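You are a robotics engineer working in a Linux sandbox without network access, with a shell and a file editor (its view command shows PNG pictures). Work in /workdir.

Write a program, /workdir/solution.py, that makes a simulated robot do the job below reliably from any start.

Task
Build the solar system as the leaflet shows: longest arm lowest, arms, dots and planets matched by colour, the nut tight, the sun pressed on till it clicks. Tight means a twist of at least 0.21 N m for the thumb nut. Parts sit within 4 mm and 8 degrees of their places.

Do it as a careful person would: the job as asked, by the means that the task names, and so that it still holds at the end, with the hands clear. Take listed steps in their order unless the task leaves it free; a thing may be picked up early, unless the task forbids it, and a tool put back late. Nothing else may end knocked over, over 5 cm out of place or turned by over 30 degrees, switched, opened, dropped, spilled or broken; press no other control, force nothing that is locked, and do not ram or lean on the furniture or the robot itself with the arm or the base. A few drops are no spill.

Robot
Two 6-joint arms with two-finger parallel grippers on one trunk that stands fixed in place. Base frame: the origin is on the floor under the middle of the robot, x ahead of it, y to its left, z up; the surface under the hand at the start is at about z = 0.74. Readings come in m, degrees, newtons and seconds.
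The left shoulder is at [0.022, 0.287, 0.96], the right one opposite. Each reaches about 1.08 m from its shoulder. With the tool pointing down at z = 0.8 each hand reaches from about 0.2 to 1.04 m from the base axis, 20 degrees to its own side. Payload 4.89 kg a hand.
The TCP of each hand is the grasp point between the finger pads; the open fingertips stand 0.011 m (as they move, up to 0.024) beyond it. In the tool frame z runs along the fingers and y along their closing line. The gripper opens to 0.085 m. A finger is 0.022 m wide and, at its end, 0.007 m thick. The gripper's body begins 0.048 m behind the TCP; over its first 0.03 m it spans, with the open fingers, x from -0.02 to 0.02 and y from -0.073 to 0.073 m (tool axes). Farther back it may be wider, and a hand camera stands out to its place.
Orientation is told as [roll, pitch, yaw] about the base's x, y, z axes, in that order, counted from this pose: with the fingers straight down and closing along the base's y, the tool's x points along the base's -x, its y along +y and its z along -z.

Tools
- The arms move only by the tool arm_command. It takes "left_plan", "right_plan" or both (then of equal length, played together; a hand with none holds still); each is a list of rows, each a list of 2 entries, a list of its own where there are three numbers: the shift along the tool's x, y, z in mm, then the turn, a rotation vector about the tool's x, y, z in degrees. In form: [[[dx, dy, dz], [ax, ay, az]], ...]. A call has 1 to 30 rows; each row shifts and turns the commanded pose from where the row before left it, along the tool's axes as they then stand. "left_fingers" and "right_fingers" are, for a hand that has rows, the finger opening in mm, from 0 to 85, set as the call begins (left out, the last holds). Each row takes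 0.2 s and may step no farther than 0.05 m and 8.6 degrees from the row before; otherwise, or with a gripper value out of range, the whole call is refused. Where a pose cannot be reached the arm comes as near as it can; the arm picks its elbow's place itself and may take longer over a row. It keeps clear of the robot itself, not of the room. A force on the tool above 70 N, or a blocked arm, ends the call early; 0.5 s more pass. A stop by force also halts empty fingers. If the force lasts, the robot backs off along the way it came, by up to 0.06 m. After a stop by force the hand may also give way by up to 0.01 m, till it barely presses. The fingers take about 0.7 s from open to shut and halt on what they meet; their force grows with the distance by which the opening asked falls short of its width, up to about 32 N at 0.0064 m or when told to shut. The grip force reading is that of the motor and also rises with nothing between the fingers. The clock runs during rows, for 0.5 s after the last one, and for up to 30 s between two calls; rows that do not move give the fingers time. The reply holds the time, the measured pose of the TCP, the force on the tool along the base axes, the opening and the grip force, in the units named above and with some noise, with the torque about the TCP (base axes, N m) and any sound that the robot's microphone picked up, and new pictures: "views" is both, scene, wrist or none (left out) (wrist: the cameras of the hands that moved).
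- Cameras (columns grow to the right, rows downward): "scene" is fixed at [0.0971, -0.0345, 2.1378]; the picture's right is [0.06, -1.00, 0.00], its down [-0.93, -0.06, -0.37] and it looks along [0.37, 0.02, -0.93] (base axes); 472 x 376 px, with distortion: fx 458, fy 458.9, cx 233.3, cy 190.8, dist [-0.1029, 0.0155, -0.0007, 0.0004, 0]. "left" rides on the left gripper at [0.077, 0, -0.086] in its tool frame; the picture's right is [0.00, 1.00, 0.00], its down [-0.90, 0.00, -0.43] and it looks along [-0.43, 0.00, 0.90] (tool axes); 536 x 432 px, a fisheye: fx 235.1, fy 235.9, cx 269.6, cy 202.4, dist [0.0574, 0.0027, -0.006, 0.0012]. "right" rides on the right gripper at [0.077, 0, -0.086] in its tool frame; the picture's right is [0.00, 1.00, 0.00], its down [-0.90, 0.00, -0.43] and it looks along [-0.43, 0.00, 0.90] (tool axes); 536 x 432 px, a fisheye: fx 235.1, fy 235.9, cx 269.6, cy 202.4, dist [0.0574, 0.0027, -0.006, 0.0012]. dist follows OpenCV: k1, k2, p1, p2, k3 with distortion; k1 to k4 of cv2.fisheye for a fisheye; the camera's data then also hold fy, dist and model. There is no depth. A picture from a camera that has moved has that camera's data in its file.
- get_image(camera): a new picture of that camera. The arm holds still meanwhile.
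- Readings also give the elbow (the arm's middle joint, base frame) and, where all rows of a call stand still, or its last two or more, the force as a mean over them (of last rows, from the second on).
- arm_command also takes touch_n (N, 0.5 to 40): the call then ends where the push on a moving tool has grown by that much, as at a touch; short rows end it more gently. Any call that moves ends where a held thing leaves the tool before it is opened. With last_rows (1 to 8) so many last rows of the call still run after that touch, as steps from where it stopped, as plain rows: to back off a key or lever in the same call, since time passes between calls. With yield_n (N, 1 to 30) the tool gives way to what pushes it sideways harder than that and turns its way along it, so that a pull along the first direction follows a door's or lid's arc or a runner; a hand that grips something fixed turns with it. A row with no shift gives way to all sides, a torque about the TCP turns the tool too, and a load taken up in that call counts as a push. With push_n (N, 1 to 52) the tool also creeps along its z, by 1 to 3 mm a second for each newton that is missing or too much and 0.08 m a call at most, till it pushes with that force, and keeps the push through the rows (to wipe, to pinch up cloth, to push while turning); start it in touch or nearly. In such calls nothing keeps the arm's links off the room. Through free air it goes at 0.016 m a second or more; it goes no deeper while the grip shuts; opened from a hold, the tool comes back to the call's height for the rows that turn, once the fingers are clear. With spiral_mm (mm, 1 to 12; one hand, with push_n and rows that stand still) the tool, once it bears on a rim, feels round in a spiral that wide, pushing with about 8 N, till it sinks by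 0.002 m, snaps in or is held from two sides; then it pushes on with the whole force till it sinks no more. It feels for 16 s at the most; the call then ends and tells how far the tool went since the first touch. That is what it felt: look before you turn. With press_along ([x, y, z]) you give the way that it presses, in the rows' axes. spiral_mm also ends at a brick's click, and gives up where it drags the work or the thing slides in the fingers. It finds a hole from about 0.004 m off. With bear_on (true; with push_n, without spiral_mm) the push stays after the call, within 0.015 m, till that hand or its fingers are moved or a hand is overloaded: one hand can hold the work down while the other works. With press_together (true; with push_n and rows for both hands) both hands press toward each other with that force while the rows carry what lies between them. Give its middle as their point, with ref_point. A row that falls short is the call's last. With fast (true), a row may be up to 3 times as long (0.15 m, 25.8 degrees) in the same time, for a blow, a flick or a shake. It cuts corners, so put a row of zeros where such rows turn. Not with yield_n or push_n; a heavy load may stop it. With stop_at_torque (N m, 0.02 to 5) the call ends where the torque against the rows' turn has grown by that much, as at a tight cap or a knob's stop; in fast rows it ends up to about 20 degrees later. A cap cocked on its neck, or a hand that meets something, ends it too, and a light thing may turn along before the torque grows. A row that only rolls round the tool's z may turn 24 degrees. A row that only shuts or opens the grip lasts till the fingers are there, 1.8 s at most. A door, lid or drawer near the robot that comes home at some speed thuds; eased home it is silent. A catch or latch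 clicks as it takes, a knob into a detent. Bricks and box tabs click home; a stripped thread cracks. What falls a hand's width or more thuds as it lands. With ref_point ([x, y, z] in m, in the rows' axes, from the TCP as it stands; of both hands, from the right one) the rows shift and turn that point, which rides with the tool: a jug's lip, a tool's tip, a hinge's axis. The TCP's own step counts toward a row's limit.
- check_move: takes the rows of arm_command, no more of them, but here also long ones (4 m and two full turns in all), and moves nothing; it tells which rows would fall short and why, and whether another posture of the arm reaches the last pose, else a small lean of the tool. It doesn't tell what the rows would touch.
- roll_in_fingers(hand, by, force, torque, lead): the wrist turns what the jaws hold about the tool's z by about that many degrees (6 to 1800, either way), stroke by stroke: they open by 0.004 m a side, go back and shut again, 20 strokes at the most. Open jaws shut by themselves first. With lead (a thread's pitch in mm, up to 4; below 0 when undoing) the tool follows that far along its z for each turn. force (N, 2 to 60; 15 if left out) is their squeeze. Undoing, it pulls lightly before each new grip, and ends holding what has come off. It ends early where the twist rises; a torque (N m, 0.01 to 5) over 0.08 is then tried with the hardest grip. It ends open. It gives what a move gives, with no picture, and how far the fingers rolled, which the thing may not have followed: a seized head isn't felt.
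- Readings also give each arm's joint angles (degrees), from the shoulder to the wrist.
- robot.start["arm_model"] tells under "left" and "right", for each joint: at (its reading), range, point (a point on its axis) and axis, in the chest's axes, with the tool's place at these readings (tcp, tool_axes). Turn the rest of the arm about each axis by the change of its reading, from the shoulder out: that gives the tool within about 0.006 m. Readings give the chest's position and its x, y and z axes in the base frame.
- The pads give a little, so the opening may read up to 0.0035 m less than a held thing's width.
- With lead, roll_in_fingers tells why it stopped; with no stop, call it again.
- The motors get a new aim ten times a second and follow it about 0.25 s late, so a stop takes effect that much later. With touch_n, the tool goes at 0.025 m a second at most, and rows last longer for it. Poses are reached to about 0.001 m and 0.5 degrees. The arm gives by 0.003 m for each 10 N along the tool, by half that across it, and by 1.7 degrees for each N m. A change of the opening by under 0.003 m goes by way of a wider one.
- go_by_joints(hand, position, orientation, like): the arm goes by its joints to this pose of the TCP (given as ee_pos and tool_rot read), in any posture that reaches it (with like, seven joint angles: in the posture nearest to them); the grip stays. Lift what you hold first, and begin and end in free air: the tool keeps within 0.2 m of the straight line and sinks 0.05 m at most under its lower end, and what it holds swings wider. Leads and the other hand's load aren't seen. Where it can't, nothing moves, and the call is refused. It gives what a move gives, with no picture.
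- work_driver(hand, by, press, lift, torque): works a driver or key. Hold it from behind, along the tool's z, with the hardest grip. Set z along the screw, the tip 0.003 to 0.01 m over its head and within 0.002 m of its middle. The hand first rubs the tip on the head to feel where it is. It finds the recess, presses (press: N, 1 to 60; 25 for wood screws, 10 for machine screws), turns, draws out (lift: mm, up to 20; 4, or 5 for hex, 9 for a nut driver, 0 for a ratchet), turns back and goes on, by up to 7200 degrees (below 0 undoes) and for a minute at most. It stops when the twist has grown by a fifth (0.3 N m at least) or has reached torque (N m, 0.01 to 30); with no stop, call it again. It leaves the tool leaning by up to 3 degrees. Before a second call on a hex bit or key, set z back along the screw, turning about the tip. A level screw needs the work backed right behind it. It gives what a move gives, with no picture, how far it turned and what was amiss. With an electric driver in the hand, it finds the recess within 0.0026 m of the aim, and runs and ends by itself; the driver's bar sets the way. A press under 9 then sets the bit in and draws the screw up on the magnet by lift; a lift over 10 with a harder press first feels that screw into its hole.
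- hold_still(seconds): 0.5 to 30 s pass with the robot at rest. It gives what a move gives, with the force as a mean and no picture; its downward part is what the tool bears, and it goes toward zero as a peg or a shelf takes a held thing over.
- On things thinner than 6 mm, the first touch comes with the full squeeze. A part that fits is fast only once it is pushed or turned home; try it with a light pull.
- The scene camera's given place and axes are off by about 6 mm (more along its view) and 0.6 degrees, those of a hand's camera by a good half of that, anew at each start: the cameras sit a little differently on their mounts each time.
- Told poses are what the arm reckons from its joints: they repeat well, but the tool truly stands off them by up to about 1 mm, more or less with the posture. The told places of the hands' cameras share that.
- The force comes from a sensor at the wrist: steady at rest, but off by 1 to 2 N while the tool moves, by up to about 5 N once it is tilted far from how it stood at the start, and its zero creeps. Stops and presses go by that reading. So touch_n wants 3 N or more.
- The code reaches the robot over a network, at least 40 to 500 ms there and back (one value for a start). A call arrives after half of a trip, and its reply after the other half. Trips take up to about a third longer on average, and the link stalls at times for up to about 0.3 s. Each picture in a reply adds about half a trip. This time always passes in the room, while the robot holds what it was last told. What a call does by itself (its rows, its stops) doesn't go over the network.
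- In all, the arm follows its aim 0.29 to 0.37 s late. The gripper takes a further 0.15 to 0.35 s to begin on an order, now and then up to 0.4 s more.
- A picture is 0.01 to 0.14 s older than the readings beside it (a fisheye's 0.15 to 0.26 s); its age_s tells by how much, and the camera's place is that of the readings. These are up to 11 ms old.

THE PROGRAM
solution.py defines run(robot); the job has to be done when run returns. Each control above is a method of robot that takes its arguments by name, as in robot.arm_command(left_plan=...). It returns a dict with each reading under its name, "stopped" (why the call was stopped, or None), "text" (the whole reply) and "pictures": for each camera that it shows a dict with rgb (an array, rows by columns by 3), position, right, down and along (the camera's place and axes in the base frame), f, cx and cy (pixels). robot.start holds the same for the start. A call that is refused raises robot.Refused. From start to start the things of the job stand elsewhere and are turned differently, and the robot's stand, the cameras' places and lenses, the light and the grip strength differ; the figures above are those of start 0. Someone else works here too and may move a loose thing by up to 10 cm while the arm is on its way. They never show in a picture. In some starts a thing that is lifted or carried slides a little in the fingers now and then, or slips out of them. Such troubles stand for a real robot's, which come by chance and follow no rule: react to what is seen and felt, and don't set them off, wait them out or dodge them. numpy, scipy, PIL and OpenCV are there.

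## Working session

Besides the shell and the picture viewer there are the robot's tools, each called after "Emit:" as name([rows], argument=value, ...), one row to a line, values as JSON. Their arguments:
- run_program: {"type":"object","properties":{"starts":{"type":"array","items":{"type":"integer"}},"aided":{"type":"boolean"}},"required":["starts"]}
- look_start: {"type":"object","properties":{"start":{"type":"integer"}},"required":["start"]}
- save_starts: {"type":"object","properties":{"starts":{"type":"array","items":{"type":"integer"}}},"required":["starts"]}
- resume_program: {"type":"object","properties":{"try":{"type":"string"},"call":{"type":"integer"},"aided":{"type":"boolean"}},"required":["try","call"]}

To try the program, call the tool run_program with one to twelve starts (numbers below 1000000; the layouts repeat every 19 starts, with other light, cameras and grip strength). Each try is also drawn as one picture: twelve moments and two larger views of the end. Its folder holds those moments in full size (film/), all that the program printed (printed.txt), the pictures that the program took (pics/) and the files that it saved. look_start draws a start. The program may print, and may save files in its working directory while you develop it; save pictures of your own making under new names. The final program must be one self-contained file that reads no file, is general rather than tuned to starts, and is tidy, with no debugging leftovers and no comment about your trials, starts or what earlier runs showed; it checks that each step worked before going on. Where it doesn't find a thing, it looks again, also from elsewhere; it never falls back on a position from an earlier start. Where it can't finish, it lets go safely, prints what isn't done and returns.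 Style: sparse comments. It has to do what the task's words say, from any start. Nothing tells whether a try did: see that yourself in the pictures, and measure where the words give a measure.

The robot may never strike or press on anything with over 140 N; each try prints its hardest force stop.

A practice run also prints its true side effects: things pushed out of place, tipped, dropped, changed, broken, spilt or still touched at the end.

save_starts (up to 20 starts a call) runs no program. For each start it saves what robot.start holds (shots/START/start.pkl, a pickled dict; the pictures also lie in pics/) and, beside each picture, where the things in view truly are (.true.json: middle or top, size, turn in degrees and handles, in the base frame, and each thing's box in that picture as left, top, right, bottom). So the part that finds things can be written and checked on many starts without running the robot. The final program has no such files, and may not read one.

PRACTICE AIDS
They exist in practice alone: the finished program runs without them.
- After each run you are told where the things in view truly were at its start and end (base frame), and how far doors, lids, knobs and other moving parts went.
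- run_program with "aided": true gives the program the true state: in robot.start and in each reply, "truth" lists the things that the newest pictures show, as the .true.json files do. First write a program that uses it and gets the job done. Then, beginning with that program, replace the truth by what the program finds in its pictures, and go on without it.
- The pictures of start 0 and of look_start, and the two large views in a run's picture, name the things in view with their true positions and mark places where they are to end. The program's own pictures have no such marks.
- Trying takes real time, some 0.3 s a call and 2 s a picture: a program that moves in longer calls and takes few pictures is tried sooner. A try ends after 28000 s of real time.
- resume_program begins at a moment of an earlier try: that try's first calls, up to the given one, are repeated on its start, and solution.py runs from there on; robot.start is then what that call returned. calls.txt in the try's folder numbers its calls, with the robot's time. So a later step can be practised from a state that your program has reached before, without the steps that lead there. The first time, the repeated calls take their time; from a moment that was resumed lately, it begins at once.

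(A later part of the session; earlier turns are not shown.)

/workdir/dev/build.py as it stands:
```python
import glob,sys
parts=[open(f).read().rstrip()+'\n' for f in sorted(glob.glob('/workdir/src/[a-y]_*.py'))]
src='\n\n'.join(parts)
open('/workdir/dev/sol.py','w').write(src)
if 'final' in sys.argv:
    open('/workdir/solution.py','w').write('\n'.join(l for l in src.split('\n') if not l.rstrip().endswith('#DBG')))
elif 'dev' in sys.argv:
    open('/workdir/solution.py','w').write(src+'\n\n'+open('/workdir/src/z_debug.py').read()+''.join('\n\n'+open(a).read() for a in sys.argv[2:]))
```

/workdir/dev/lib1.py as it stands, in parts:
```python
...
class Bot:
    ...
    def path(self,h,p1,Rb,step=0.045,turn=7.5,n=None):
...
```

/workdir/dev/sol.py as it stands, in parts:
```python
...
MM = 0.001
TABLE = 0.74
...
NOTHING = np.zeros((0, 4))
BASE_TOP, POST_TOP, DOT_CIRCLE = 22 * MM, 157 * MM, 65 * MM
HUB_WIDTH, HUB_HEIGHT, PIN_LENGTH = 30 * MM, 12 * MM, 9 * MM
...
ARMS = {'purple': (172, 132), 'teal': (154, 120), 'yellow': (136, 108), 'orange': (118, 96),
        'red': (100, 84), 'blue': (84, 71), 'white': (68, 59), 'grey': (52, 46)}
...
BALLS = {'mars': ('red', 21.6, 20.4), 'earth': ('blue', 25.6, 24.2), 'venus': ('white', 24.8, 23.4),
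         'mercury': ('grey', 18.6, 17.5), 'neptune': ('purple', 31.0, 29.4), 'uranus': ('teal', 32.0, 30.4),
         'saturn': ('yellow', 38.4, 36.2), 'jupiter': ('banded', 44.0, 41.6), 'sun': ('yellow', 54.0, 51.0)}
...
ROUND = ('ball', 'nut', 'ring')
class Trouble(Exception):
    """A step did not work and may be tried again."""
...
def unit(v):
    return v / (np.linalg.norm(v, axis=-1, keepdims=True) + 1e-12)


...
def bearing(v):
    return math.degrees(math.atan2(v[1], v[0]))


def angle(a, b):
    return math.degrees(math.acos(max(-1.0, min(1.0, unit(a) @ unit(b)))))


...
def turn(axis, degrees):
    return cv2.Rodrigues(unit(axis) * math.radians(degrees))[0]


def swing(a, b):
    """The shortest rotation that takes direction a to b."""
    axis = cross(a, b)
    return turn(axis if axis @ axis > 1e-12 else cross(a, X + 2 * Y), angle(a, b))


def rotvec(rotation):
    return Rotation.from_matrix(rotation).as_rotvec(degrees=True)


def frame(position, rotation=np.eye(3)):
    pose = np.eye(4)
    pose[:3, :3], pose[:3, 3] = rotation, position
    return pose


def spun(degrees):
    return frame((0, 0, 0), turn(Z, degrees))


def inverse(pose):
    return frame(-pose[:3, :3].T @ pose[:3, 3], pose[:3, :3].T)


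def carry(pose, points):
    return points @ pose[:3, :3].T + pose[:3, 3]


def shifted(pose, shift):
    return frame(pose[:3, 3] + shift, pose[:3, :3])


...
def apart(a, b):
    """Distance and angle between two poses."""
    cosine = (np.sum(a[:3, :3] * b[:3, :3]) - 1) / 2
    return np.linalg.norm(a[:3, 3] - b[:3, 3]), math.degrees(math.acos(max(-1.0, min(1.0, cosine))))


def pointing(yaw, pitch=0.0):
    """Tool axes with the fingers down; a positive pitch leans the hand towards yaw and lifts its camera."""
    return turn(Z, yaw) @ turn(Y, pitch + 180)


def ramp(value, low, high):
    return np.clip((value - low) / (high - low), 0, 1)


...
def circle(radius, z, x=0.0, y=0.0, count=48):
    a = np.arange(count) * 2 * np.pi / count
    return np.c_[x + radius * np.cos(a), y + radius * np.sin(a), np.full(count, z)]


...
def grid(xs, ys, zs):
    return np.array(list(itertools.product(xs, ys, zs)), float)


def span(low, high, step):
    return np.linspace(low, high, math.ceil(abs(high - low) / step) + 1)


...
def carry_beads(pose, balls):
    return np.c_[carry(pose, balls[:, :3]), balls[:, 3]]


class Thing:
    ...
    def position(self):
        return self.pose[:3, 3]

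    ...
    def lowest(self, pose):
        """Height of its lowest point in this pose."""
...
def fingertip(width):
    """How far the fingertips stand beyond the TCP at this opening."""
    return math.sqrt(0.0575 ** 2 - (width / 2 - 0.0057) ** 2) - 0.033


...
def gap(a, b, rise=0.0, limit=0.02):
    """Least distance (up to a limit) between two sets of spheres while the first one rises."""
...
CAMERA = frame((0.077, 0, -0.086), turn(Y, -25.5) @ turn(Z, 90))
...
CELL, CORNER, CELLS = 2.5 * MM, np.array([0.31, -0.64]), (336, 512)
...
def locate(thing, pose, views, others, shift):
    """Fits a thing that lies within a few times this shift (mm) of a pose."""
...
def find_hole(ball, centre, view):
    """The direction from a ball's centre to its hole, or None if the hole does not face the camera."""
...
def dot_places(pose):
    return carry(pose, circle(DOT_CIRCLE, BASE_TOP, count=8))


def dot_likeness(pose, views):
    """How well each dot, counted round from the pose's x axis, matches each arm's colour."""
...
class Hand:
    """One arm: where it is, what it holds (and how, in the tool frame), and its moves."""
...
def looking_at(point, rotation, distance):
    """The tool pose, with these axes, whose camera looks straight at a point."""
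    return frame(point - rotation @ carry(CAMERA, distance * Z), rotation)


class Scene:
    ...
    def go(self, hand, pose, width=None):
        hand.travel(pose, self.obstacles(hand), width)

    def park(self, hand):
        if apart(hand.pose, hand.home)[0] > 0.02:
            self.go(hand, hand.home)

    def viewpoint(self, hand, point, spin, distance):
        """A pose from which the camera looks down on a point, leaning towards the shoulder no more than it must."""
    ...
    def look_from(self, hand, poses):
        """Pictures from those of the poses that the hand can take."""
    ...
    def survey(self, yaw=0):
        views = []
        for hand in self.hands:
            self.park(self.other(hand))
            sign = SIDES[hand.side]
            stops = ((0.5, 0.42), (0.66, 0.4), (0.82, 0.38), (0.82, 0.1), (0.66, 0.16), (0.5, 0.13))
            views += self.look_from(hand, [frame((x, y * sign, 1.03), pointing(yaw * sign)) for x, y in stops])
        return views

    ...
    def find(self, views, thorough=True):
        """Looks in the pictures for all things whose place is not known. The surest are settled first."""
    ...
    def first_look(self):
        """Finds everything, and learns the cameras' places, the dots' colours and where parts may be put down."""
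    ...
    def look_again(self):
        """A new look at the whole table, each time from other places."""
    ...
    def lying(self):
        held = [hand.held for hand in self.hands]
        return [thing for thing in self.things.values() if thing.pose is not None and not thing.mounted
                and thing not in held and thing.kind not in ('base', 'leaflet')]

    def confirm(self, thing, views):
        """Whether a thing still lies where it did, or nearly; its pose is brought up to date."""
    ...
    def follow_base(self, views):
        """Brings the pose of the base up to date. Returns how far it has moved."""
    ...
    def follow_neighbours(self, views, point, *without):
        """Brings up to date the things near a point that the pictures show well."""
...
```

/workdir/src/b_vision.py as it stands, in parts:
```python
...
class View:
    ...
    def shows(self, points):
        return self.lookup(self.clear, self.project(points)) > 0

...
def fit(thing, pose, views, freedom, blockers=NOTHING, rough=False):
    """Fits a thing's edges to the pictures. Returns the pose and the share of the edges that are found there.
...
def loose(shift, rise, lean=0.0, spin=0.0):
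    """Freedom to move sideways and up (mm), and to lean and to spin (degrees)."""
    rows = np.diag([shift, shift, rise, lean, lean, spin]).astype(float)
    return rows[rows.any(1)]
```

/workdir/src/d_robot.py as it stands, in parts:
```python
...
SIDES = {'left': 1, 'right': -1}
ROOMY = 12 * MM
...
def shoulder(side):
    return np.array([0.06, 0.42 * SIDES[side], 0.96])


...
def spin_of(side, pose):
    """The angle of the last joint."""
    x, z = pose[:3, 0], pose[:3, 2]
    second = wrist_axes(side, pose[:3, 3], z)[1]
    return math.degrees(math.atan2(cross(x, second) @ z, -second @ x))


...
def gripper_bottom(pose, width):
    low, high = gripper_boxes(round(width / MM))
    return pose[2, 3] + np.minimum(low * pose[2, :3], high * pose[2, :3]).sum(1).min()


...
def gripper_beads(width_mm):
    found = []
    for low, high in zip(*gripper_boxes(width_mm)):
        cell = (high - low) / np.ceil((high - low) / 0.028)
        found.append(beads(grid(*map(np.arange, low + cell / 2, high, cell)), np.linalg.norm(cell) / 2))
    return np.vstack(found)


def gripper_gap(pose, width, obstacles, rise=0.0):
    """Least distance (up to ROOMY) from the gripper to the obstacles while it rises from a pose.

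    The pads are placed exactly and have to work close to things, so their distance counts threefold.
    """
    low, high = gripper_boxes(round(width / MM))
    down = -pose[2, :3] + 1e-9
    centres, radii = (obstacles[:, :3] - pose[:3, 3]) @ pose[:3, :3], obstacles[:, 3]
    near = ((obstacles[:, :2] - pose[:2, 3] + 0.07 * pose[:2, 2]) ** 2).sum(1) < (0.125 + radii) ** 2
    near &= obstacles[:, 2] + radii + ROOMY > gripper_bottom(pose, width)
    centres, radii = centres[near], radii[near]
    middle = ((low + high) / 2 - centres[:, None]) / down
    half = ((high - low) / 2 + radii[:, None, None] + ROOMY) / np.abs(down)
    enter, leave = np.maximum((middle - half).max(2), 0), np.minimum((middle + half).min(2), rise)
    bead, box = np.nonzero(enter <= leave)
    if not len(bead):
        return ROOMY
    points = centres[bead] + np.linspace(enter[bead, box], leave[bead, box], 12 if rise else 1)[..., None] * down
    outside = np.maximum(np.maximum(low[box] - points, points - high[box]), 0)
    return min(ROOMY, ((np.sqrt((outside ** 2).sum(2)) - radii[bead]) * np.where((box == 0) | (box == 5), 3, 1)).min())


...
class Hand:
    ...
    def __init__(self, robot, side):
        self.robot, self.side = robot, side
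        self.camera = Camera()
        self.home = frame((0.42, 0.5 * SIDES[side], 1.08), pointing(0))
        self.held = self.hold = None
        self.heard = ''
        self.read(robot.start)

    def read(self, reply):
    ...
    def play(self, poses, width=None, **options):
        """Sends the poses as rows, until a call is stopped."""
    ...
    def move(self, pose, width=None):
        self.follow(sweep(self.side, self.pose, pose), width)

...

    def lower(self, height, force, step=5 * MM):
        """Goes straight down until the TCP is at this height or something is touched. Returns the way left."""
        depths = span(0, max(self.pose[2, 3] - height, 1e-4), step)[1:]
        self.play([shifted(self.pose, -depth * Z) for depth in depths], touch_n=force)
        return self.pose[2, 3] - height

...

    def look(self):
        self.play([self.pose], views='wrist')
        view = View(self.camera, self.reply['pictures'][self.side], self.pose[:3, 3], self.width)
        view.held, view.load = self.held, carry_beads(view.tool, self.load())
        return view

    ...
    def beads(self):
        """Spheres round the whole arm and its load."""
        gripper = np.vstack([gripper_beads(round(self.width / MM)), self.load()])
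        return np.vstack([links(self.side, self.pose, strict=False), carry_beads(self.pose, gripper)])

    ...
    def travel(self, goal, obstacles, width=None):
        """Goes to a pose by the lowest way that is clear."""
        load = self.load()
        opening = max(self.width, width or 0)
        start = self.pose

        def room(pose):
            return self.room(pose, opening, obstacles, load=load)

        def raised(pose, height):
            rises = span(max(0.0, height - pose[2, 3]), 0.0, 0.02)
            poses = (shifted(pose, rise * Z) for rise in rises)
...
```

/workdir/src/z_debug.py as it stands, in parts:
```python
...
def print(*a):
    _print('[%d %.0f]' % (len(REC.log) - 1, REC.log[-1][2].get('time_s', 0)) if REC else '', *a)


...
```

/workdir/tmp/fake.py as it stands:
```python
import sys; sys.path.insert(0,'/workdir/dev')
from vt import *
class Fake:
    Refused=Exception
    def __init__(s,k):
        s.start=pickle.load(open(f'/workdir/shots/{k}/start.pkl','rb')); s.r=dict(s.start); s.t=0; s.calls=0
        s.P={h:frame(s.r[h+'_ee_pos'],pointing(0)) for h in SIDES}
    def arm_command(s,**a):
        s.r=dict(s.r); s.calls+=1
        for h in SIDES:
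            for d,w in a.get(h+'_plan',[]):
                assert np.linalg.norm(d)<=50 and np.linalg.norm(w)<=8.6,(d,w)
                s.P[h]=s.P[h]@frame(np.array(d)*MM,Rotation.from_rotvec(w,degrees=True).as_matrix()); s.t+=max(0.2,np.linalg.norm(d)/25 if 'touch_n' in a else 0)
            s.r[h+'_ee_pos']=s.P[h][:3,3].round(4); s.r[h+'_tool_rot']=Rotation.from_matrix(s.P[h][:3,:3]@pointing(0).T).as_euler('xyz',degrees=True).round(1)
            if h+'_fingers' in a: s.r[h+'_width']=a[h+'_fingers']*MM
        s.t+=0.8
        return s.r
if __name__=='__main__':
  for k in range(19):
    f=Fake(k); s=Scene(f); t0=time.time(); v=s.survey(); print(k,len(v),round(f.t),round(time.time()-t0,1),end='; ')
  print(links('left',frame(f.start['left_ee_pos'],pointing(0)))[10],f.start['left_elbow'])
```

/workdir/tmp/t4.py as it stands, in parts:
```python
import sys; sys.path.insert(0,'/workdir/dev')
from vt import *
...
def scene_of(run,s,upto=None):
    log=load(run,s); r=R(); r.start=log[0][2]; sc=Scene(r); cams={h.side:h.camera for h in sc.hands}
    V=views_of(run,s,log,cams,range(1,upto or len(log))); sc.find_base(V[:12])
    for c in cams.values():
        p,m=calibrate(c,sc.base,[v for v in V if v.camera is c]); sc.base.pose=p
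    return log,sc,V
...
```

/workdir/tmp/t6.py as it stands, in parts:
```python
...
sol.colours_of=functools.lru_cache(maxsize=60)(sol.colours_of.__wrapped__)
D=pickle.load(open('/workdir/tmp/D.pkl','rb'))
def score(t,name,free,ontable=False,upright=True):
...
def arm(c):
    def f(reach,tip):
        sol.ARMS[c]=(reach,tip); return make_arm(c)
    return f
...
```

```bash
cd /workdir && cat > src/f_planning.py <<'E'
# ---------------------------------------------------------------- choosing grips and places

CARRY_HEIGHT = TABLE + 0.2
STACK_TOP = BASE_TOP + len(ARMS) * HUB_HEIGHT
SUN_HEIGHT = 173 * MM
# How much wider than a thing the fingers are opened, and the cost of that choice.
OPENINGS = ((12 * MM, 0.0), (7 * MM, 0.3))

Grip = collections.namedtuple('Grip', 'cost hand pose width opening')


def cheapest(grips, surcharge):
    """The grip whose cost is least once its surcharge is added, or None if all are impossible."""
    best = None
    for grip in sorted((grip for grip in grips if grip.cost < math.inf), key=lambda grip: grip.cost):
        if best and grip.cost >= best.cost:
            break
        cost = grip.cost + surcharge(grip)
        if cost < (best.cost if best else math.inf):
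            best = grip._replace(cost=cost)
    return best


def crowding(room):
    return 3 * (1 - room / ROOMY) ** 2 if room > 3 * MM else math.inf


def strain(hand, pose, settled):
    """The cost of a tool pose. A hand that has settled over its work would rather not turn."""
    reach = np.linalg.norm(pose[:3, 3] - 0.242 * pose[:3, 2] - shoulder(hand.side))
    return ((angle(pose[:3, 2], -Z) / 70) ** 2 + 0.5 * max(0.0, -pose[2, 0]) + 6 * (reach - 0.5) ** 2
            + 0.2 * (spin_of(hand.side, pose) / 160) ** 4 + settled * min(0.5, apart(hand.pose, pose)[1] / 30))


def pinch(point, rotation, width, drop=None, depth=None):
    """The tool pose that has a point between its pads: so deep, or with their lowest corner so far below it."""
    dx, _, dz = -rotation[2]
    margin = 11 * MM
    if depth is None:
        margin = min(margin, drop / (abs(dx) + min(abs(dx), dz) + 1e-9))
        depth = (drop - margin * abs(dx)) / max(dz, 0.1)
    return frame(point - rotation @ (math.copysign(11 * MM - margin, dx), 0, fingertip(width) - depth), rotation)


def arm_pinches(arm, mounting):
    hub, rotation = carry(arm.pose, HUB_HEIGHT / 2 * Z), arm.pose[:3, :3]
    if arm.axis[2] > 0.7:
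        for yaw, offset, pitch in itertools.product((0, 180), range(-40, 41, 10), (-37, -25, 0, 25, 35, 45, 55, 65)):
            if abs(offset) <= 25 + 15 * ramp(abs(pitch), 15, 35):
                yield (offset / 80) ** 2, pinch(hub, rotation @ pointing(yaw + offset, pitch), HUB_WIDTH, 4 * MM), HUB_WIDTH
    if not mounting:
        riser = carry(arm.pose, arm.seat - 17 * MM * Z)
        for yaw, pitch in itertools.product((90, -90), (-60, -45, 45, 60)):
            yield 0.5, pinch(riser, rotation @ pointing(yaw, pitch), 9 * MM, min(8 * MM, riser[2] - TABLE - MM)), 9 * MM


def ball_pinches(ball):
    point, width = ball.position, 2 * ball.radius
    if ball.name == 'saturn':
        point, width = carry(ball.pose, -3 * MM * Z), 45 * MM
    for yaw, pitch in itertools.product(range(0, 360, 15), (-35, -20, 0, 20, 35, 50, 65)):
        rotation = pointing(bearing(ball.axis) + yaw, pitch)
        askew = 3 * abs(rotation[:, 1] @ ball.axis) if ball.bodies else 0.0
        yield askew, pinch(point, rotation, width, min(ball.foot - 2 * MM, 10 * MM)), width
        yield askew + 0.4, pinch(point, rotation, width, depth=3.5 * MM), width
        if pitch:
            yield askew + 0.6, pinch(point, rotation, width, 4 * MM), width


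def disc_pinches(disc):
    point, width = (carry(disc.pose, 5 * MM * Z), 30 * MM) if disc.kind == 'nut' else (disc.position, 58 * MM)
    tilt = angle(disc.axis, Z)
    level = turn(Z, bearing(disc.axis)) @ turn(Y, tilt)
    pitches = (0, 25, 45) if tilt < 40 else range(-180, 180, 20)
    for yaw, pitch, (cost, drop) in itertools.product(range(0, 360, 10), pitches, ((0.0, 6 * MM), (0.3, 3.5 * MM))):
        rotation = level @ pointing(yaw, pitch)
        if rotation[2, 2] < -0.4:
            yield cost, pinch(point, rotation, width, min(drop, point[2] - TABLE - 0.5 * MM)), width


def pinches(thing, mounting):
    """Ways to take hold of a thing: their cost, the tool's pose and the width between the pads."""
    if thing.kind == 'arm':
        return arm_pinches(thing, mounting)
    return ball_pinches(thing) if thing.kind == 'ball' else disc_pinches(thing)


def setting_down(thing, hold, width):
    """How far from upright a held thing has to be set down, and the tool's pitch for that."""
    axis = hold[:3, 2]
    ideal = math.degrees(math.atan2(axis[0], -axis[2]))
    for pitch in sorted([np.clip(ideal, -45, 65), *range(-30, 61, 10)], key=lambda p: -axis @ pointing(0, p)[2]):
        tool = frame((0, 0, 0), pointing(0, pitch))
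        if gripper_bottom(tool, width) > thing.lowest(tool @ hold) - MM:
            return angle(tool[:3, :3] @ axis, Z), pitch
    return angle(axis, -Z), 0


class Planner(Scene):
    """Where each part belongs, and by which grip it gets there."""

    def __init__(self, robot):
        super().__init__(robot)
        planets = [name for name in BALLS if name != 'sun']
        self.parts = [self.things[name] for name in [c + ' arm' for c in ARMS] + ['nut', *planets, 'ring', 'sun']]
        self.reserved = NOTHING

    def support(self, part):
        if part.kind == 'ring':
            return self.things['saturn']
        if part.kind == 'ball' and part.name != 'sun':
            return self.things[part.colour.replace('banded', 'orange') + ' arm']
        return self.base

    def goal(self, part):
        """A part's pose in the finished model."""
        support = self.support(part)
        pose = support.pose if support.mounted or support is self.base else self.goal(support)
        if part.kind == 'arm':
            height = BASE_TOP + self.parts.index(part) * HUB_HEIGHT
            return pose @ frame(height * Z, turn(Z, 45 * self.dots[part.colour]))
        if support.kind == 'arm':
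            return frame(carry(pose, support.seat) + part.foot * Z)
        return frame(pose[:3, 3] + {'nut': STACK_TOP + part.foot, 'ring': 0.0, 'sun': SUN_HEIGHT}[part.name] * Z)

    def entry(self, part):
        """How far above its goal a part first meets its support."""
        if self.support(part) is self.base:
            return TABLE + POST_TOP - self.goal(part)[2, 3] + part.foot
        return self.support(part).radius + part.foot if part.kind == 'ring' else PIN_LENGTH

    def placing(self, hand, thing, hold, width, goals, obstacles, settled=False):
        """The best way to let go of a thing at one of the goals (cost and pose)."""
        grips = []
        for cost, goal in goals:
            pose = goal @ inverse(hold)
            cost += strain(hand, pose, settled)
            grips += [Grip(cost + price, hand, pose, width, width + extra) for extra, price in OPENINGS]

        def surcharge(grip):
            goal = grip.pose @ hold
            rise = max(0.06, CARRY_HEIGHT - goal[2, 3])
            return crowding(hand.room(grip.pose, grip.opening, np.vstack([obstacles, thing.beads(goal)]), rise))

        return cheapest(grips, surcharge)

    def mounting(self, hand, part, hold, width, obstacles, settled=False):
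        if abs(hold[1, 2]) > 0.35:
            return None
        goal = self.goal(part)
        goals = [(8 * hold[1, 2] ** 2, goal @ spun(yaw)) for yaw in range(0, 360, 15 if part.kind in ROUND else 360)]
        return self.placing(hand, part, hold, width, goals, obstacles, settled)

    def plan(self, thing, mounting, settled=None, ignored=()):
        """The best grip for a thing that is to be mounted, or else put aside."""
        obstacles = self.beads(thing, *ignored)
        everything = np.vstack([obstacles, thing.beads()])
        rise = max(0.06, CARRY_HEIGHT - thing.position[2])
        grips = []
        for cost, pose, width in pinches(thing, mounting):
            hold = inverse(pose) @ thing.pose
            if mounting:
                cost += (angle(hold[:3, 2], -Z) / 70) ** 2 if hold[2, 2] < 0 else math.inf
            elif thing.axis[2] < 0.95:
                cost += setting_down(thing, hold, width)[0] / (10 if thing.kind == 'arm' else 25)
            for hand in self.hands:
                effort = strain(hand, pose, hand is settled) + (settled not in (None, hand))
                grips += [Grip(cost + effort + price, hand, pose, width, width + extra) for extra, price in OPENINGS]

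        def surcharge(grip):
            cost = crowding(min(grip.hand.room(grip.pose, grip.opening, everything, rise),
                                gripper_gap(grip.pose, grip.width, obstacles, rise)))
            if mounting and cost < math.inf:
                place = self.mounting(grip.hand, thing, inverse(grip.pose) @ thing.pose, grip.width, obstacles)
                cost += place.cost - (angle(place.pose[:3, 2], -Z) / 70) ** 2 if place else math.inf
            return cost

        return cheapest(grips, surcharge)

    def loose_parts(self, *without):
        return [part for part in self.lying() if part in self.parts and part not in without]

    def in_the_way(self, part):
        """Loose parts that lie where a part belongs."""
        place = part.beads(self.goal(part))
        return [other for other in self.loose_parts(part) if gap(place, other.beads(), 0.2) < 8 * MM]

    def lying_on(self, thing):
        lifted = thing.beads(shifted(thing.pose, 6 * MM * Z))
        return [other for other in self.loose_parts(thing) if gap(lifted, other.beads(), 0.1) < -1.5 * MM
                and other.lowest(other.pose) + other.foot > thing.lowest(thing.pose) + thing.foot]

    def next_grip(self, part):
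        """What to take next so that a part can be mounted: the thing, whether it is for mounting, and the grip."""
        hindrances = self.lying_on(part) or self.in_the_way(part)
        if not hindrances:
            grip = self.plan(part, True)
            if grip:
                return part, True, grip
            others = sorted(self.loose_parts(part), key=lambda other: gap(part.beads(), other.beads(), limit=0.2))
            ideal = self.plan(part, True, ignored=others)
            if ideal:
                place = self.mounting(ideal.hand, part, inverse(ideal.pose) @ part.pose, ideal.width,
                                      self.beads(part, *others))
                self.reserved = np.vstack([carry_beads(grip.pose, gripper_beads(50)) for grip in (ideal, place)])
                hindrances = [other for other in others if any(
                    grip.hand.room(grip.pose, grip.opening, other.beads(), 0.18) < 4 * MM for grip in (ideal, place))]
            hindrances += [part] + others[:4]
        for hindrance in hindrances:
            for thing in self.lying_on(hindrance) + [hindrance]:
                grip = self.plan(thing, False)
                if grip:
                    return thing, False, grip
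        raise Trouble('no way to take hold of ' + part.name)

    def free_places(self, hand):
        """Poses on the table for the thing in a hand, with their costs: the freer and the handier the better."""
        thing = hand.held
        taken = [self.beads(), self.reserved] + [arm.beads(self.goal(arm)) for arm in self.parts[:len(ARMS)]]
        free = np.ones(CELLS, np.uint8)
        for x, y, _, radius in (np.vstack(taken) - np.r_[CORNER, 0, 0]) / CELL:
            cv2.circle(free, (round(y), round(x)), round(radius), 0, -1)
        room = cv2.distanceTransform(free, cv2.DIST_L2, 5) * CELL
        spots = grid(*(span(low, high, 0.02) for low, high in zip(*self.area)), [0])
        pitch = setting_down(thing, hand.hold, hand.width)[1]
        found = []
        for yaw in range(0, 360, 30):
            rest = frame((0, 0, 0), pointing(yaw, pitch) @ hand.hold[:3, :3])
            bottom = min(thing.lowest(rest), gripper_bottom(rest @ inverse(hand.hold), hand.width) - MM)
            bulk = thing.beads(rest)[::3]
            points = spots[:, None, :2] + bulk[:, :2]
            cells = np.clip(((points - CORNER) / CELL).astype(int), 0, np.array(CELLS) - 1)
            clear = (room[cells[..., 0], cells[..., 1]] - bulk[:, 3]).min(1)
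            inside = (np.minimum(points - self.area[0], self.area[1] - points).min(2) - bulk[:, 3]).min(1)
            costs = (5 * ramp(clear, 0.11, 0.0) ** 2 + ramp(inside, 0.06, 0.0)
                     + 4 * ((spots[:, :2] - (0.62, 0.1 * SIDES[hand.side])) ** 2).sum(1))
            usable = np.nonzero((clear > 12 * MM) & (inside > 0))[0]
            found += [(costs[k], shifted(rest, spots[k] + (TABLE - bottom) * Z))
                      for k in usable[np.argsort(costs[usable])[:60:2]]]
        return found
E
cat > src/g_job.py <<'E'
# ---------------------------------------------------------------- the job

NUT_TORQUE = 0.3
THREAD_PITCH = 1.25


def aligned(pose, axis):
    return frame(pose[:3, 3], swing(pose[:3, 2], axis) @ pose[:3, :3])


class Job(Planner):
    """The steps of the job. Each of them checks its own result and raises Trouble if it is amiss."""

    def sight(self, thing, views):
        """Whether a thing that is about to be taken is still at its place; if not, it is looked for nearby."""
        before = thing.pose
        if not self.confirm(thing, views[-1:]) or apart(before, thing.pose)[0] > 0.012:
            print('moved', thing.name, thing.share, apart(before, thing.pose))  #DBG
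            thing.pose = None
            self.find(views[-1:], thorough=False)
            return False
        thing.pose = before
        self.confirm(thing, views)
        self.follow_neighbours(views[-2:], thing.position, thing)
        if thing.kind == 'ball':
            hole = find_hole(thing, thing.position, views[-1])
            print('hole from above', hole, round(find_hole.darkness, 2))  #DBG
            if hole is not None:
                thing.pose = aligned(thing.pose, hole)
        return True

    def pick(self, thing, mounting, grip):
        """Takes a thing up, unless a close look shows that the plan has to be made anew."""
        hand = grip.hand
        self.park(self.other(hand))
        spin = spin_of(hand.side, grip.pose)
        aside = self.viewpoint(hand, thing.beads()[:, :3].mean(0), spin - math.copysign(70, spin), 0.28)
        views = self.look_from(hand, [aside])
        for _ in range(5):
            if views and not self.sight(thing, views):
                return
            grip = self.plan(thing, mounting, hand if len(views) > 1 else None, only=hand)
            if not grip:
                return
            distance, turned = apart(hand.pose, shifted(grip.pose, 0.06 * Z))
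            if distance < 0.012 and turned < 8:
                break
            self.go(hand, shifted(grip.pose, 0.06 * Z), grip.opening)
            views.append(hand.look())
        else:
            raise Trouble('%s does not keep its place in the pictures' % thing.name)
        print('pick', thing.name, hand.side, 'mount' if mounting else 'aside', 'cost %.1f tilt %.0f share %.2f' % (grip.cost, angle(grip.pose[:3, 2], -Z) * np.sign(grip.pose[2, 0]), thing.share))  #DBG
        hand.move(shifted(grip.pose, 0.04 * Z), grip.opening)
        if hand.lower(grip.pose, 5, 3 * MM) > 2 * MM:
            raise Trouble('the fingers met something above ' + thing.name)
        hand.grip(0)
        if not -(10 if thing.name == 'saturn' else 4) * MM < hand.width - grip.width < 2.5 * MM:
            raise Trouble('the fingers shut to %.0f mm on %s' % (hand.width / MM, thing.name))
        hand.take(thing)
        hand.rise(0.05)
        self.follow_hold(hand, hand.look())

    def follow_hold(self, hand, view):
        """Finds how the held thing sits in the fingers."""
        thing = hand.held
        start = view.tool @ hand.hold
        x, y, z = view.tool[:3, :3].T
        shifts, turns = [0.7 * x, 0.7 * y, 0.7 * z, Z], [0.3 * x, 2 * y, 0.3 * z]
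        turns = [] if thing.radius and not thing.bodies else turns + [start[:3, 2]] * (thing.kind == 'arm')
        freedom = np.array([np.r_[v, 0, 0, 0] for v in shifts] + [np.r_[0, 0, 0, v] for v in turns])
        fits = [fit(thing, start, [view], freedom * scale, rough=scale > 1) for scale in (1, 3)]
        pose, share = max(fits, key=lambda found: found[1] + 0.06 * (found is fits[0]))
        print(' hold', thing.name, '%.2f/%.2f' % (fits[0][1], fits[1][1]), (pose - start)[:3, 3] @ view.tool[:3, :3] / MM, rotvec(pose[:3, :3] @ start[:3, :3].T) @ view.tool[:3, :3])  #DBG
        if share < 0.4:
            raise Trouble('%s is not seen in the fingers' % thing.name)
        hand.hold = inverse(view.tool) @ pose

    def inspect(self, hand):
        """Shows a held ball to the other hand's camera to find its hole."""
        ball, other, sign = hand.held, self.other(hand), SIDES[hand.side]
        place = np.array([0.52, 0.0, 1.03])
        for yaw, pitch in ((70, 75), (70, 20), (70, -20), (-110, -20), (-110, 20)):
            rotation = pointing(yaw * sign, pitch)
            self.go(hand, frame(place - rotation @ hand.hold[:3, 3], rotation))
            self.go(other, looking_at(place, pointing(60 * sign, -70), 0.19), 0.085)
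            view = other.look()
            ball.axis_known = False
            pose, share = locate(ball, hand.pose @ hand.hold, [view], carry_beads(hand.pose, finger_beads(hand.width)), 1.5)
            hole = find_hole(ball, pose[:3, 3], view)
            print(' inspect %.2f dark %.2f' % (share, find_hole.darkness), (pose - hand.pose @ hand.hold)[:3, 3] / MM, None if hole is None else hole @ hand.pose[:3, :3])  #DBG
            if hole is not None:
                break
        else:
            hole = hand.pose[:3, 1]
        hand.hold = aligned(hand.hold, -hole @ hand.pose[:3, :3])
        ball.axis_known = hand.inspected = True
        self.park(other)

    def put_aside(self, hand):
        thing = hand.held
        self.park(self.other(hand))
        for attempt in range(3):
            place = self.placing(hand, thing, hand.hold, hand.width, self.free_places(hand), self.beads(), attempt > 0)
            if not place:
                raise Trouble('no free place for ' + thing.name)
            above = shifted(place.pose, 0.09 * Z)
            moved = apart(hand.pose, above)[0]
            self.go(hand, above)
            if attempt and moved < 0.05:
                break
            view = hand.look()
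            self.follow_hold(hand, view)
            self.follow_neighbours([view], place.pose[:3, 3])
        print('aside', thing.name, place.pose[:3, 3], 'cost %.1f tilt %.0f' % (place.cost, angle((place.pose @ hand.hold)[:3, 2], Z)))  #DBG
        hand.lower(shifted(place.pose, 0.015 * Z), 4)
        hand.lower(shifted(place.pose, -0.5 * MM * Z), 4, 2 * MM)
        hand.release(place.opening)
        hand.rise(0.06)

    def follow_support(self, part, views):
        """Brings the base up to date, and the arm or planet that is to carry a part."""
        if views[-1].shows(dot_places(self.base.pose)).sum() > 4:
            if self.follow_base(views[-1:]) > 3 * MM:
                del views[:-1]
            self.follow_base(views)
        support = self.support(part)
        if support is not self.base and not self.seated(support, views):
            raise Trouble('%s is not seen at its place' % support.name)

    def line_up(self, hand):
        """Brings the held part to just above its support, by sight. Returns how to place it, if that can be done."""
        part, views = hand.held, []
        self.park(self.other(hand))
        for clearance in (0.05, 0.016, 0.016, 0.016, 0.016):
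            place = self.mounting(hand, part, hand.hold, hand.width, self.beads(), bool(views))
            if not place:
                return None
            above = shifted(place.pose, (self.entry(part) + clearance) * Z)
            distance, turned = apart(hand.pose, above)
            if len(views) > 1 and distance < 3 * MM and turned < 4:
                hand.move(shifted(place.pose, (self.entry(part) + 5 * MM) * Z))
                return place
            self.go(hand, above)
            views.append(hand.look())
            self.follow_hold(hand, views[-1])
            self.follow_support(part, views)
        raise Trouble('%s cannot be lined up' % part.name)

    def slide_arm_down(self, hand, pose):
        hub = pose @ hand.hold
        for twist in (0, 0, 2.5, -2.5, 5, -5):
            twisted = hub @ spun(twist) @ inverse(hand.hold)
            if twist:
                hand.move(shifted(twisted, (hand.pose[2, 3] - pose[2, 3] + 3 * MM) * Z))
            left = hand.lower(shifted(twisted, -1.5 * MM * Z), 9, 2 * MM) - 1.5 * MM
            print(' down', twist, 'left %.1f' % (left / MM), hand.force)  #DBG
            if left < 2 * MM:
                return
            if left > self.entry(hand.held) - 6 * MM:
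                break
        raise Trouble('%s does not go down the post' % hand.held.name)

    def lower_onto(self, hand, pose):
        """Lowers a planet onto its pin, or the ring onto Saturn."""
        for offset in np.vstack([np.zeros(3), circle(2 * MM, 0, count=6)]):
            target = shifted(pose, offset - 1.5 * MM * Z)
            if offset.any():
                hand.rise(5 * MM)
                hand.move(shifted(target, (self.entry(hand.held) + 5 * MM) * Z))
            left = hand.lower(target, 3.5, MM) - 1.5 * MM
            print(' down', offset / MM, 'left %.1f' % (left / MM), hand.force)  #DBG
            if left < 2.5 * MM:
                return
        raise Trouble('%s does not go on' % hand.held.name)

    def screw_nut_down(self, hand, pose):
        left = hand.lower(pose, 4, 1.5 * MM)
        print(' nut left %.1f' % (left / MM), hand.force)  #DBG
        if left > 0.02:
            raise Trouble('the nut does not go onto the post')
        for _ in range(4):
            reply = hand.roll(1800, NUT_TORQUE, THREAD_PITCH)
            print(reply['text'][:900], (hand.pose - pose)[:3, 3] / MM)  #DBG
            if hand.stopped:
                return
        raise Trouble('the nut does not get tight')

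    def press_sun_on(self, hand, pose):
        hand.heard = ''
        left = hand.lower(pose, 3.5, MM)
        print(' sun left %.1f' % (left / MM), hand.force, hand.heard)  #DBG
        for options in ({'push_n': 10}, {'push_n': 16, 'spiral_mm': 3}):
            if not hand.heard:
                hand.play([hand.pose] * 8, **options)
                print(' push', (hand.pose - pose)[:3, 3] / MM, hand.force, hand.heard, hand.stopped)  #DBG
        if not hand.heard:
            raise Trouble('the sun does not click')

    def seated(self, part, views):
        """Whether the pictures show a part at its place in the model; its pose is brought up to date."""
        goal = self.goal(part)
        freedom = loose(0.5, 0.5, 0.5, 2) if part.kind == 'arm' else loose(1, 1, 3 * bool(part.bodies or part.rims))
        pose, share = fit(part, goal, views, freedom, self.beads(part), rough=True)
        print(' seated', part.name, '%.2f' % share, (pose - goal)[:3, 3] / MM, rotvec(goal[:3, :3].T @ pose[:3, :3]))  #DBG
        distance, turned = apart(pose, goal)
        if share < 0.4 or distance > 4 * MM or turned > 8:
            return False
        part.pose = pose
        return True

    def mount(self, hand):
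        part = hand.held
        place = self.line_up(hand)
        if not place:
            return self.put_aside(hand)
        print('mount', part.name, 'cost %.1f tilt %.0f' % (place.cost, angle(place.pose[:3, 2], -Z) * np.sign(place.pose[2, 0])))  #DBG
        special = {'nut': self.screw_nut_down, 'sun': self.press_sun_on}
        special.get(part.name, self.slide_arm_down if part.kind == 'arm' else self.lower_onto)(hand, place.pose)
        hand.release(place.opening)
        part.pose, part.mounted = self.goal(part), True
        hand.rise(self.entry(part) + 0.05)
        if not self.seated(part, [hand.look()]):
            raise Trouble('%s is not seen at its place' % part.name)

    def advance(self, part):
        """One step towards having a part mounted."""
        hand = next((hand for hand in self.hands if hand.held), None)
        if hand is None:
            if part.pose is None:
                raise Trouble('%s is not in sight' % part.name)
            self.pick(*self.next_grip(part))
        elif hand.held is not part or self.in_the_way(part):
            self.put_aside(hand)
        elif part.kind == 'ball' and not hand.inspected:
            self.inspect(hand)
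        else:
            self.mount(hand)

    def recover(self):
        """Lifts the hands clear and finds out how things stand."""
        for hand in self.hands:
            hand.back_off(CARRY_HEIGHT + 0.04)
        self.look_again()

    def build(self):
        self.first_look()
        steps = collections.Counter()
        while True:
            part = next((part for part in self.parts if not part.mounted), None)
            if part is None:
                break
            steps[part] += 1
            if steps[part] > 16:
                raise Trouble('too many tries with ' + part.name)
            try:
                self.advance(part)
            except Trouble as trouble:
                print('TROUBLE', trouble)  #DBG
                steps[part] += 3
                self.recover()
        for hand in self.hands:
            self.park(hand)


def run(robot):
    job = Job(robot)
    globals()['JOB'] = job  #DBG
    try:
        job.build()
    except Trouble as trouble:
        print('Stopped: %s. Not done: %s.' % (trouble, ', '.join(p.name for p in job.parts if not p.mounted)))
E
python3 - <<'E'
import re
p='/workdir/src/d_robot.py'; s=open(p).read()
a=s.index("    def lower(self, height"); b=s.index("    def look(self):")
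s=s[:a]+'''    def lower(self, pose, force, step=5 * MM):
        """Goes down to a pose from straight above it, or until something is touched. Returns the way left."""
        heights = span(max(self.pose[2, 3] - pose[2, 3], 1e-4), 0, step)[1:]
        self.play([shifted(pose, height * Z) for height in heights], touch_n=force)
        return self.pose[2, 3] - pose[2, 3]

    def grip(self, width):
        self.play([self.pose] * 2, width)

    def take(self, thing):
        self.held, self.hold, self.inspected = thing, inverse(self.pose) @ thing.pose, False

    def release(self, opening):
        self.held.pose = self.pose @ self.hold
        self.held = None
        self.grip(opening)

    def roll(self, degrees, torque, lead):
        self.read(self.robot.roll_in_fingers(hand=self.side, by=degrees, torque=torque, lead=lead))
        return self.reply

    def back_off(self, height):
        """Rises out of whatever the hand is in, with what it still holds."""
        if self.held and self.width < 5 * MM:
            self.held.pose = self.held = None
        if self.pose[2, 3] < height:
            if not self.held:
                self.grip(min(self.width + 8 * MM, 0.085))
            self.rise(height - self.pose[2, 3])

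'''+s[b:]
s=s.replace("        self.heard = ''\n","        self.inspected, self.heard = False, ''\n")
s=s.replace('''def gripper_gap(pose''','''def finger_beads(width):
    tip = fingertip(width)
    sides = np.outer((-1, 1), width / 2 + np.array([3.5, 9.5]) * MM).ravel()
    return beads(grid(span(-8 * MM, 8 * MM, 4 * MM), sides, span(tip - 0.05, tip - 3 * MM, 4 * MM)), 4.5 * MM)


def gripper_gap(pose''')
s=s.replace('''        load = self.load()
        opening = max''','''        if max(apart(self.pose, goal)[0] / MM, apart(self.pose, goal)[1]) < 1 and abs((width or self.width) - self.width) < MM:
            return
        load = self.load()
        opening = max''')
open(p,'w').write(s)
p='/workdir/src/f_planning.py'; s=open(p).read()
s=s.replace("def plan(self, thing, mounting, settled=None, ignored=()):","def plan(self, thing, mounting, hands=None, settled=False, ignored=()):")
s=s.replace('''            for hand in self.hands:
                effort = strain(hand, pose, hand is settled) + (settled not in (None, hand))
''','''            for hand in hands or self.hands:
                effort = strain(hand, pose, settled)
''')
open(p,'w').write(s)
p='/workdir/src/g_job.py'; s=open(p).read()
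s=s.replace("grip = self.plan(thing, mounting, hand if len(views) > 1 else None, only=hand)","grip = self.plan(thing, mounting, [hand], settled=attempt > 0)").replace("for _ in range(5):\n            if views and","for attempt in range(5):\n            if views and")
s=s.replace("thing.pose = aligned(thing.pose, hole)","thing.pose = aligned(thing.pose, -hole)")
open(p,'w').write(s)
E
python3 dev/build.py; head -c 1500 tmp/t6.py; python3 - <<'E'
import sys; sys.path.insert(0,'/workdir/dev'); sys.path.insert(0,'/workdir/tmp')
from t4 import *
L={}
for s in (1,2,5,6,7,8,9,10,11):
    log,sc,V=scene_of(9,s,min(56,len(load(9,s)))); sc.find(V)
    dots=dict(zip(ARMS, linear_sum_assignment(-dot_likeness(sc.base.pose, V[-7:]).T)[1]))
    L[s]=({n:t.pose for n,t in sc.things.items()},dots); print(s,{k:int((v-dots['purple'])%8) for k,v in dots.items()},[n for n,t in sc.things.items() if t.pose is None])
pickle.dump(L,open('/workdir/tmp/L.pkl','wb'))
E
```

```text
import sys; sys.path.insert(0,'/workdir/dev')
from vt import *
import sol
sol.colours_of=functools.lru_cache(maxsize=60)(sol.colours_of.__wrapped__)
D=pickle.load(open('/workdir/tmp/D.pkl','rb'))
def score(t,name,free,ontable=False,upright=True):
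    tot=n=0; zs=[]
    for P,V,tr in D:
        if P[name] is None or (upright and name in tr and tr[name][1]>3): continue
        p=P[name].copy()
        if ontable: p=frame((*p[:2,3],TABLE+t.foot),np.eye(3))
        vs=best_views(V,t.beads(p)[:,:3].mean(0),5)
        p,sh=fit(t,p,vs,free); zs.append(p[2,3]-TABLE)
        for v in vs:
            pts,nr=edge_points(t,p,v,())
            if len(pts)<6: continue
            o,q=find_edges(v,v.project(pts),nr,t.colour,1.5); tot+=(ramp(q,.15,.4)*np.exp(-(o/0.6)**2)).sum(); n+=len(o)
    return tot/n,np.array(zs)*1000
def scan(make,x,name,free,steps=(1,0.5,0.25),**k):
    x=np.array(x,float); b=score(make(*x),name,free,**k)
    for st in steps:
        for i in range(len(x)):
            for sg in (1,-1):
                while True:
                    y=x.copy(); y[i]+=sg*st; c=score(make(*y),name,free,**k)
                    if c[0]>b[0]: x,b=y,c
                    else: break
    print(name,x,round(b[0],3),b[1].round(1))
scan(lambda r,k,r2,h,hole:Thing('nut','nut','yellow',[drum(r,10-k,10),drum(r2,10-h,10-k)],[circle(r,10),circle(hole,10)[::-1]],[[[0,0,0,10]]],foot=h-10),(15,10,13,20,4.5),'nut',loose(3,0.5),ontable=True)
for n,(c,d,h) in BALLS.items():
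    if n!='saturn': scan(lamb1 {'purple': 0, 'teal': 3, 'yellow': 6, 'orange': 1, 'red': 4, 'blue': 7, 'white': 2, 'grey': 5} []
2 {'purple': 0, 'teal': 3, 'yellow': 6, 'orange': 1, 'red': 4, 'blue': 7, 'white': 2, 'grey': 5} []
5 {'purple': 0, 'teal': 3, 'yellow': 6, 'orange': 1, 'red': 4, 'blue': 7, 'white': 2, 'grey': 5} []
6 {'purple': 0, 'teal': 3, 'yellow': 6, 'orange': 1, 'red': 4, 'blue': 7, 'white': 2, 'grey': 5} []
7 {'purple': 0, 'teal': 3, 'yellow': 6, 'orange': 1, 'red': 4, 'blue': 7, 'white': 2, 'grey': 5} []
8 {'purple': 0, 'teal': 3, 'yellow': 6, 'orange': 1, 'red': 4, 'blue': 7, 'white': 2, 'grey': 5} []
9 {'purple': 0, 'teal': 3, 'yellow': 6, 'orange': 1, 'red': 4, 'blue': 7, 'white': 2, 'grey': 5} []
10 {'purple': 0, 'teal': 3, 'yellow': 6, 'orange': 1, 'red': 4, 'blue': 7, 'white': 2, 'grey': 5} []
11 {'purple': 0, 'teal': 3, 'yellow': 6, 'orange': 1, 'red': 4, 'blue': 7, 'white': 2, 'grey': 5} []
```

```bash
cd /workdir && cat > tmp/dry.py <<'E'
import sys; sys.path.insert(0,'/workdir/dev'); sys.path.insert(0,'/workdir/tmp')
from fake import *
import sol
L=pickle.load(open('/workdir/tmp/L.pkl','rb'))
OUT=[]
def pr(*a):
    s=' '.join(map(str,a))
    if not s.startswith(' '): OUT.append(s.replace(' arm','').replace('cost ','').replace('tilt ','').replace(' share 1.00','').replace('mount ','').replace('right','R').replace('left','L'))
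sol.print=pr
class Dry(Job):
    def first_look(s):
        P,s.dots=L[s.k]
        for n,p in P.items(): s.things[n].pose=p.copy(); s.things[n].share=1
        sp=s.beads(s.things['leaflet'])[:,:2]; s.area=sp.min(0),sp.max(0)
        rnd=np.random.default_rng(s.k)
        s.true={n:unit(rnd.standard_normal(3)) for n in rnd.choice(list(BALLS),NT,replace=False)}
    def look_again(s): pass
    def sight(s,t,v): s.target=t; return True
    def follow_hold(s,h,v): pass
    def follow_support(s,*a): pass
    def follow_neighbours(s,*a): pass
    def seated(s,*a): return True
    def check_model(s,*a): return True
    def screw_nut_down(s,h,p): h.lower(p,4)
    press_sun_on=screw_nut_down
    def pick(s,t,m,g):
        g.hand.want=g.width; Job.pick(s,t,m,g)
    def inspect(s,h):
        b=h.held
        if b.name in s.true:
            a=s.true.pop(b.name); h.hold=h.hold@frame((0,0,0),swing(Z,b.pose[:3,:3].T@a)); pr('(tilted %.0f)'%angle(a,Z))
        def fh(ball,c,v):
            d=-(h.pose@h.hold)[:3,2]; e=carry(s.other(h).pose,CAMERA[:3,3])
            return d if angle(d,e-c)<55 else None
        fh.darkness=0; sol.find_hole=fh
        Job.inspect(s,h)
sol.locate=lambda t,p,*a:(p,1)
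Hand.look=lambda h:(h.play([h.pose]),setattr(h.robot,'pics',h.robot.pics+1))
def grip(h,w): h.play([h.pose]*2,w or h.want)
Hand.grip=grip
NT=int(sys.argv[1])
for k in map(int,sys.argv[2:]):
    f=Fake(k); f.pics=0; j=Dry(f); j.k=k; t0=time.time(); OUT.clear()
    try: j.build()
    except Trouble as t: pr('FAILED',t)
    print(k,'sim %.0f cpu %.0f calls %d pics %d'%(f.t,time.time()-t0,f.calls,f.pics),'; '.join(o for o in OUT if os.environ.get('V') or any(w in o for w in ('TROUBLE','FAILED','aside','tilted'))))
E
V=1 python3 tmp/dry.py 0 1 2
```

```text
1 sim 914 cpu 11 calls 395 pics 123 pick purple L 1.6 45; purple 1.1 45; pick teal L 1.0 45; teal 0.6 45; pick yellow L 1.1 45; yellow 0.5 45; pick orange L 0.8 35; orange 0.4 35; pick red L 0.7 35; red 0.3 35; pick blue R 0.7 35; blue 0.4 35; pick white R 0.5 25; white 0.4 25; pick grey R 0.4 25; grey 0.2 25; pick nut R 0.1 2; nut 0.1 -0; pick mars R 0.2 -0; mars 0.0 0; pick earth R 0.8 20; earth 0.3 20; pick venus R 0.3 -0; venus 0.1 0; pick mercury R 0.7 20; mercury 0.2 20; pick neptune R 0.7 -0; neptune 0.4 0; pick uranus R 0.1 -0; uranus 0.0 0; pick saturn R 0.4 -0; saturn 0.3 -5; pick jupiter R 0.3 20; jupiter 0.2 20; pick ring R 0.4 -0; ring 0.4 -0; pick sun R 0.3 20; sun 0.2 20
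2 sim 934 cpu 22 calls 399 pics 123 pick purple R 2.3 45; purple 1.2 45; pick teal L 1.2 45; teal 0.7 45; pick yellow L 2.0 -37; yellow 0.9 -37; pick orange L 1.1 35; orange 0.6 35; pick red L 1.0 35; red 0.5 35; pick blue R 1.3 35; blue 0.6 35; pick white R aside 1.5 45; white 0.7 45; pick grey R 0.5 -0; grey 0.5 -0; pick nut R 0.6 4; nut 0.5 -0; pick mars R 1.0 20; mars 0.5 20; pick earth R 0.9 20; earth 0.7 20; pick venus R 0.7 20; venus 0.3 20; pick mercury R 0.9 20; mercury 0.6 20; pick neptune L 1.0 20; neptune 0.2 20; pick uranus R 1.0 20; uranus 0.2 20; pick saturn R 1.6 -20; saturn 1.0 -24; pick jupiter R 1.6 35; jupiter 0.4 35; pick ring R 1.2 25; ring 0.9 25; pick sun L 0.6 -0; sun 0.5 0
```

```bash
cd /workdir && python3 - <<'E'
p='/workdir/src/f_planning.py'; s=open(p).read()
a=s.index("    reach = np.linalg.norm(pose[:3, 3] - 0.242"); b=s.index("def pinch(")
s=s[:a]+'''    reach = pose[:3, 3] - shoulder(hand.side)
    stretch = ramp(np.linalg.norm(reach - 0.242 * pose[:3, 2]), 0.7, 0.85)
    return ((angle(pose[:3, 2], -Z) / 70) ** 2 + max(0.0, -pose[2, 0]) + reach @ reach + 0.4 * stretch ** 2
            + 0.2 * (spin_of(hand.side, pose) / 160) ** 4 + settled * min(0.5, apart(hand.pose, pose)[1] / 30))


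'''+s[b:]
s=s.replace("        if abs(hold[1, 2]) > 0.35:\n","        if abs(hold[1, 2]) > 0.35 or width < 15 * MM:\n")
open(p,'w').write(s)
E
python3 dev/build.py dev; python3 tmp/dry.py 2 2 5 6 7 & python3 tmp/dry.py 2 8 9 10 11; wait
```

```text
8 sim 1060 cpu 34 calls 448 pics 139 (tilted 149); aside venus [ 0.61 -0.25  0.77] 0.6 121; (tilted 48); aside uranus [0.61 0.17 0.77] 1.0 38
9 sim 1156 cpu 31 calls 484 pics 147 pick sun R aside 0.3 -0; aside sun [0.44 0.14 0.77] 0.9 0; pick white L aside 3.7 60; aside white [0.55 0.26 0.79] 1.1 0; (tilted 57); aside mercury [ 0.42 -0.23  0.76] 1.3 31; (tilted 68); aside jupiter [ 0.42 -0.25  0.77] 1.2 40
10 sim 1100 cpu 32 calls 465 pics 143 pick uranus L aside 1.2 20; aside uranus [0.51 0.03 0.77] 1.3 0; (tilted 45); aside saturn [ 0.53 -0.23  0.77] 1.9 18; (tilted 107); aside sun [0.56 0.39 0.77] 1.5 46
11 sim 1008 cpu 23 calls 436 pics 134 pick white R aside 0.3 -0; aside white [ 0.39 -0.15  0.77] 1.8 0; (tilted 103); aside earth [0.45 0.26 0.77] 1.1 73; (tilted 94)
2 sim 1148 cpu 38 calls 485 pics 151 pick white R aside 1.6 45; aside white [0.57 0.3  0.79] 2.1 0; (tilted 54); aside venus [ 0.58 -0.23  0.77] 0.6 90; (tilted 57); aside saturn [ 0.58 -0.25  0.77] 0.7 90
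5 sim 1068 cpu 42 calls 451 pics 137 (tilted 144); aside uranus [0.58 0.46 0.76] 1.6 90; (tilted 23); aside jupiter [ 0.61 -0.11  0.78] 0.9 22
6 sim 1047 cpu 29 calls 445 pics 139 (tilted 68); aside mercury [ 0.56 -0.18  0.77] 0.5 50; (tilted 45); aside neptune [ 0.55 -0.18  0.77] 0.8 42
7 sim 1008 cpu 35 calls 433 pics 134 TROUBLE no clear way for the L hand; (tilted 37); aside uranus [ 0.58 -0.27  0.77] 0.6 36; (tilted 116); aside jupiter [ 0.62 -0.25  0.77] 1.8 58
```

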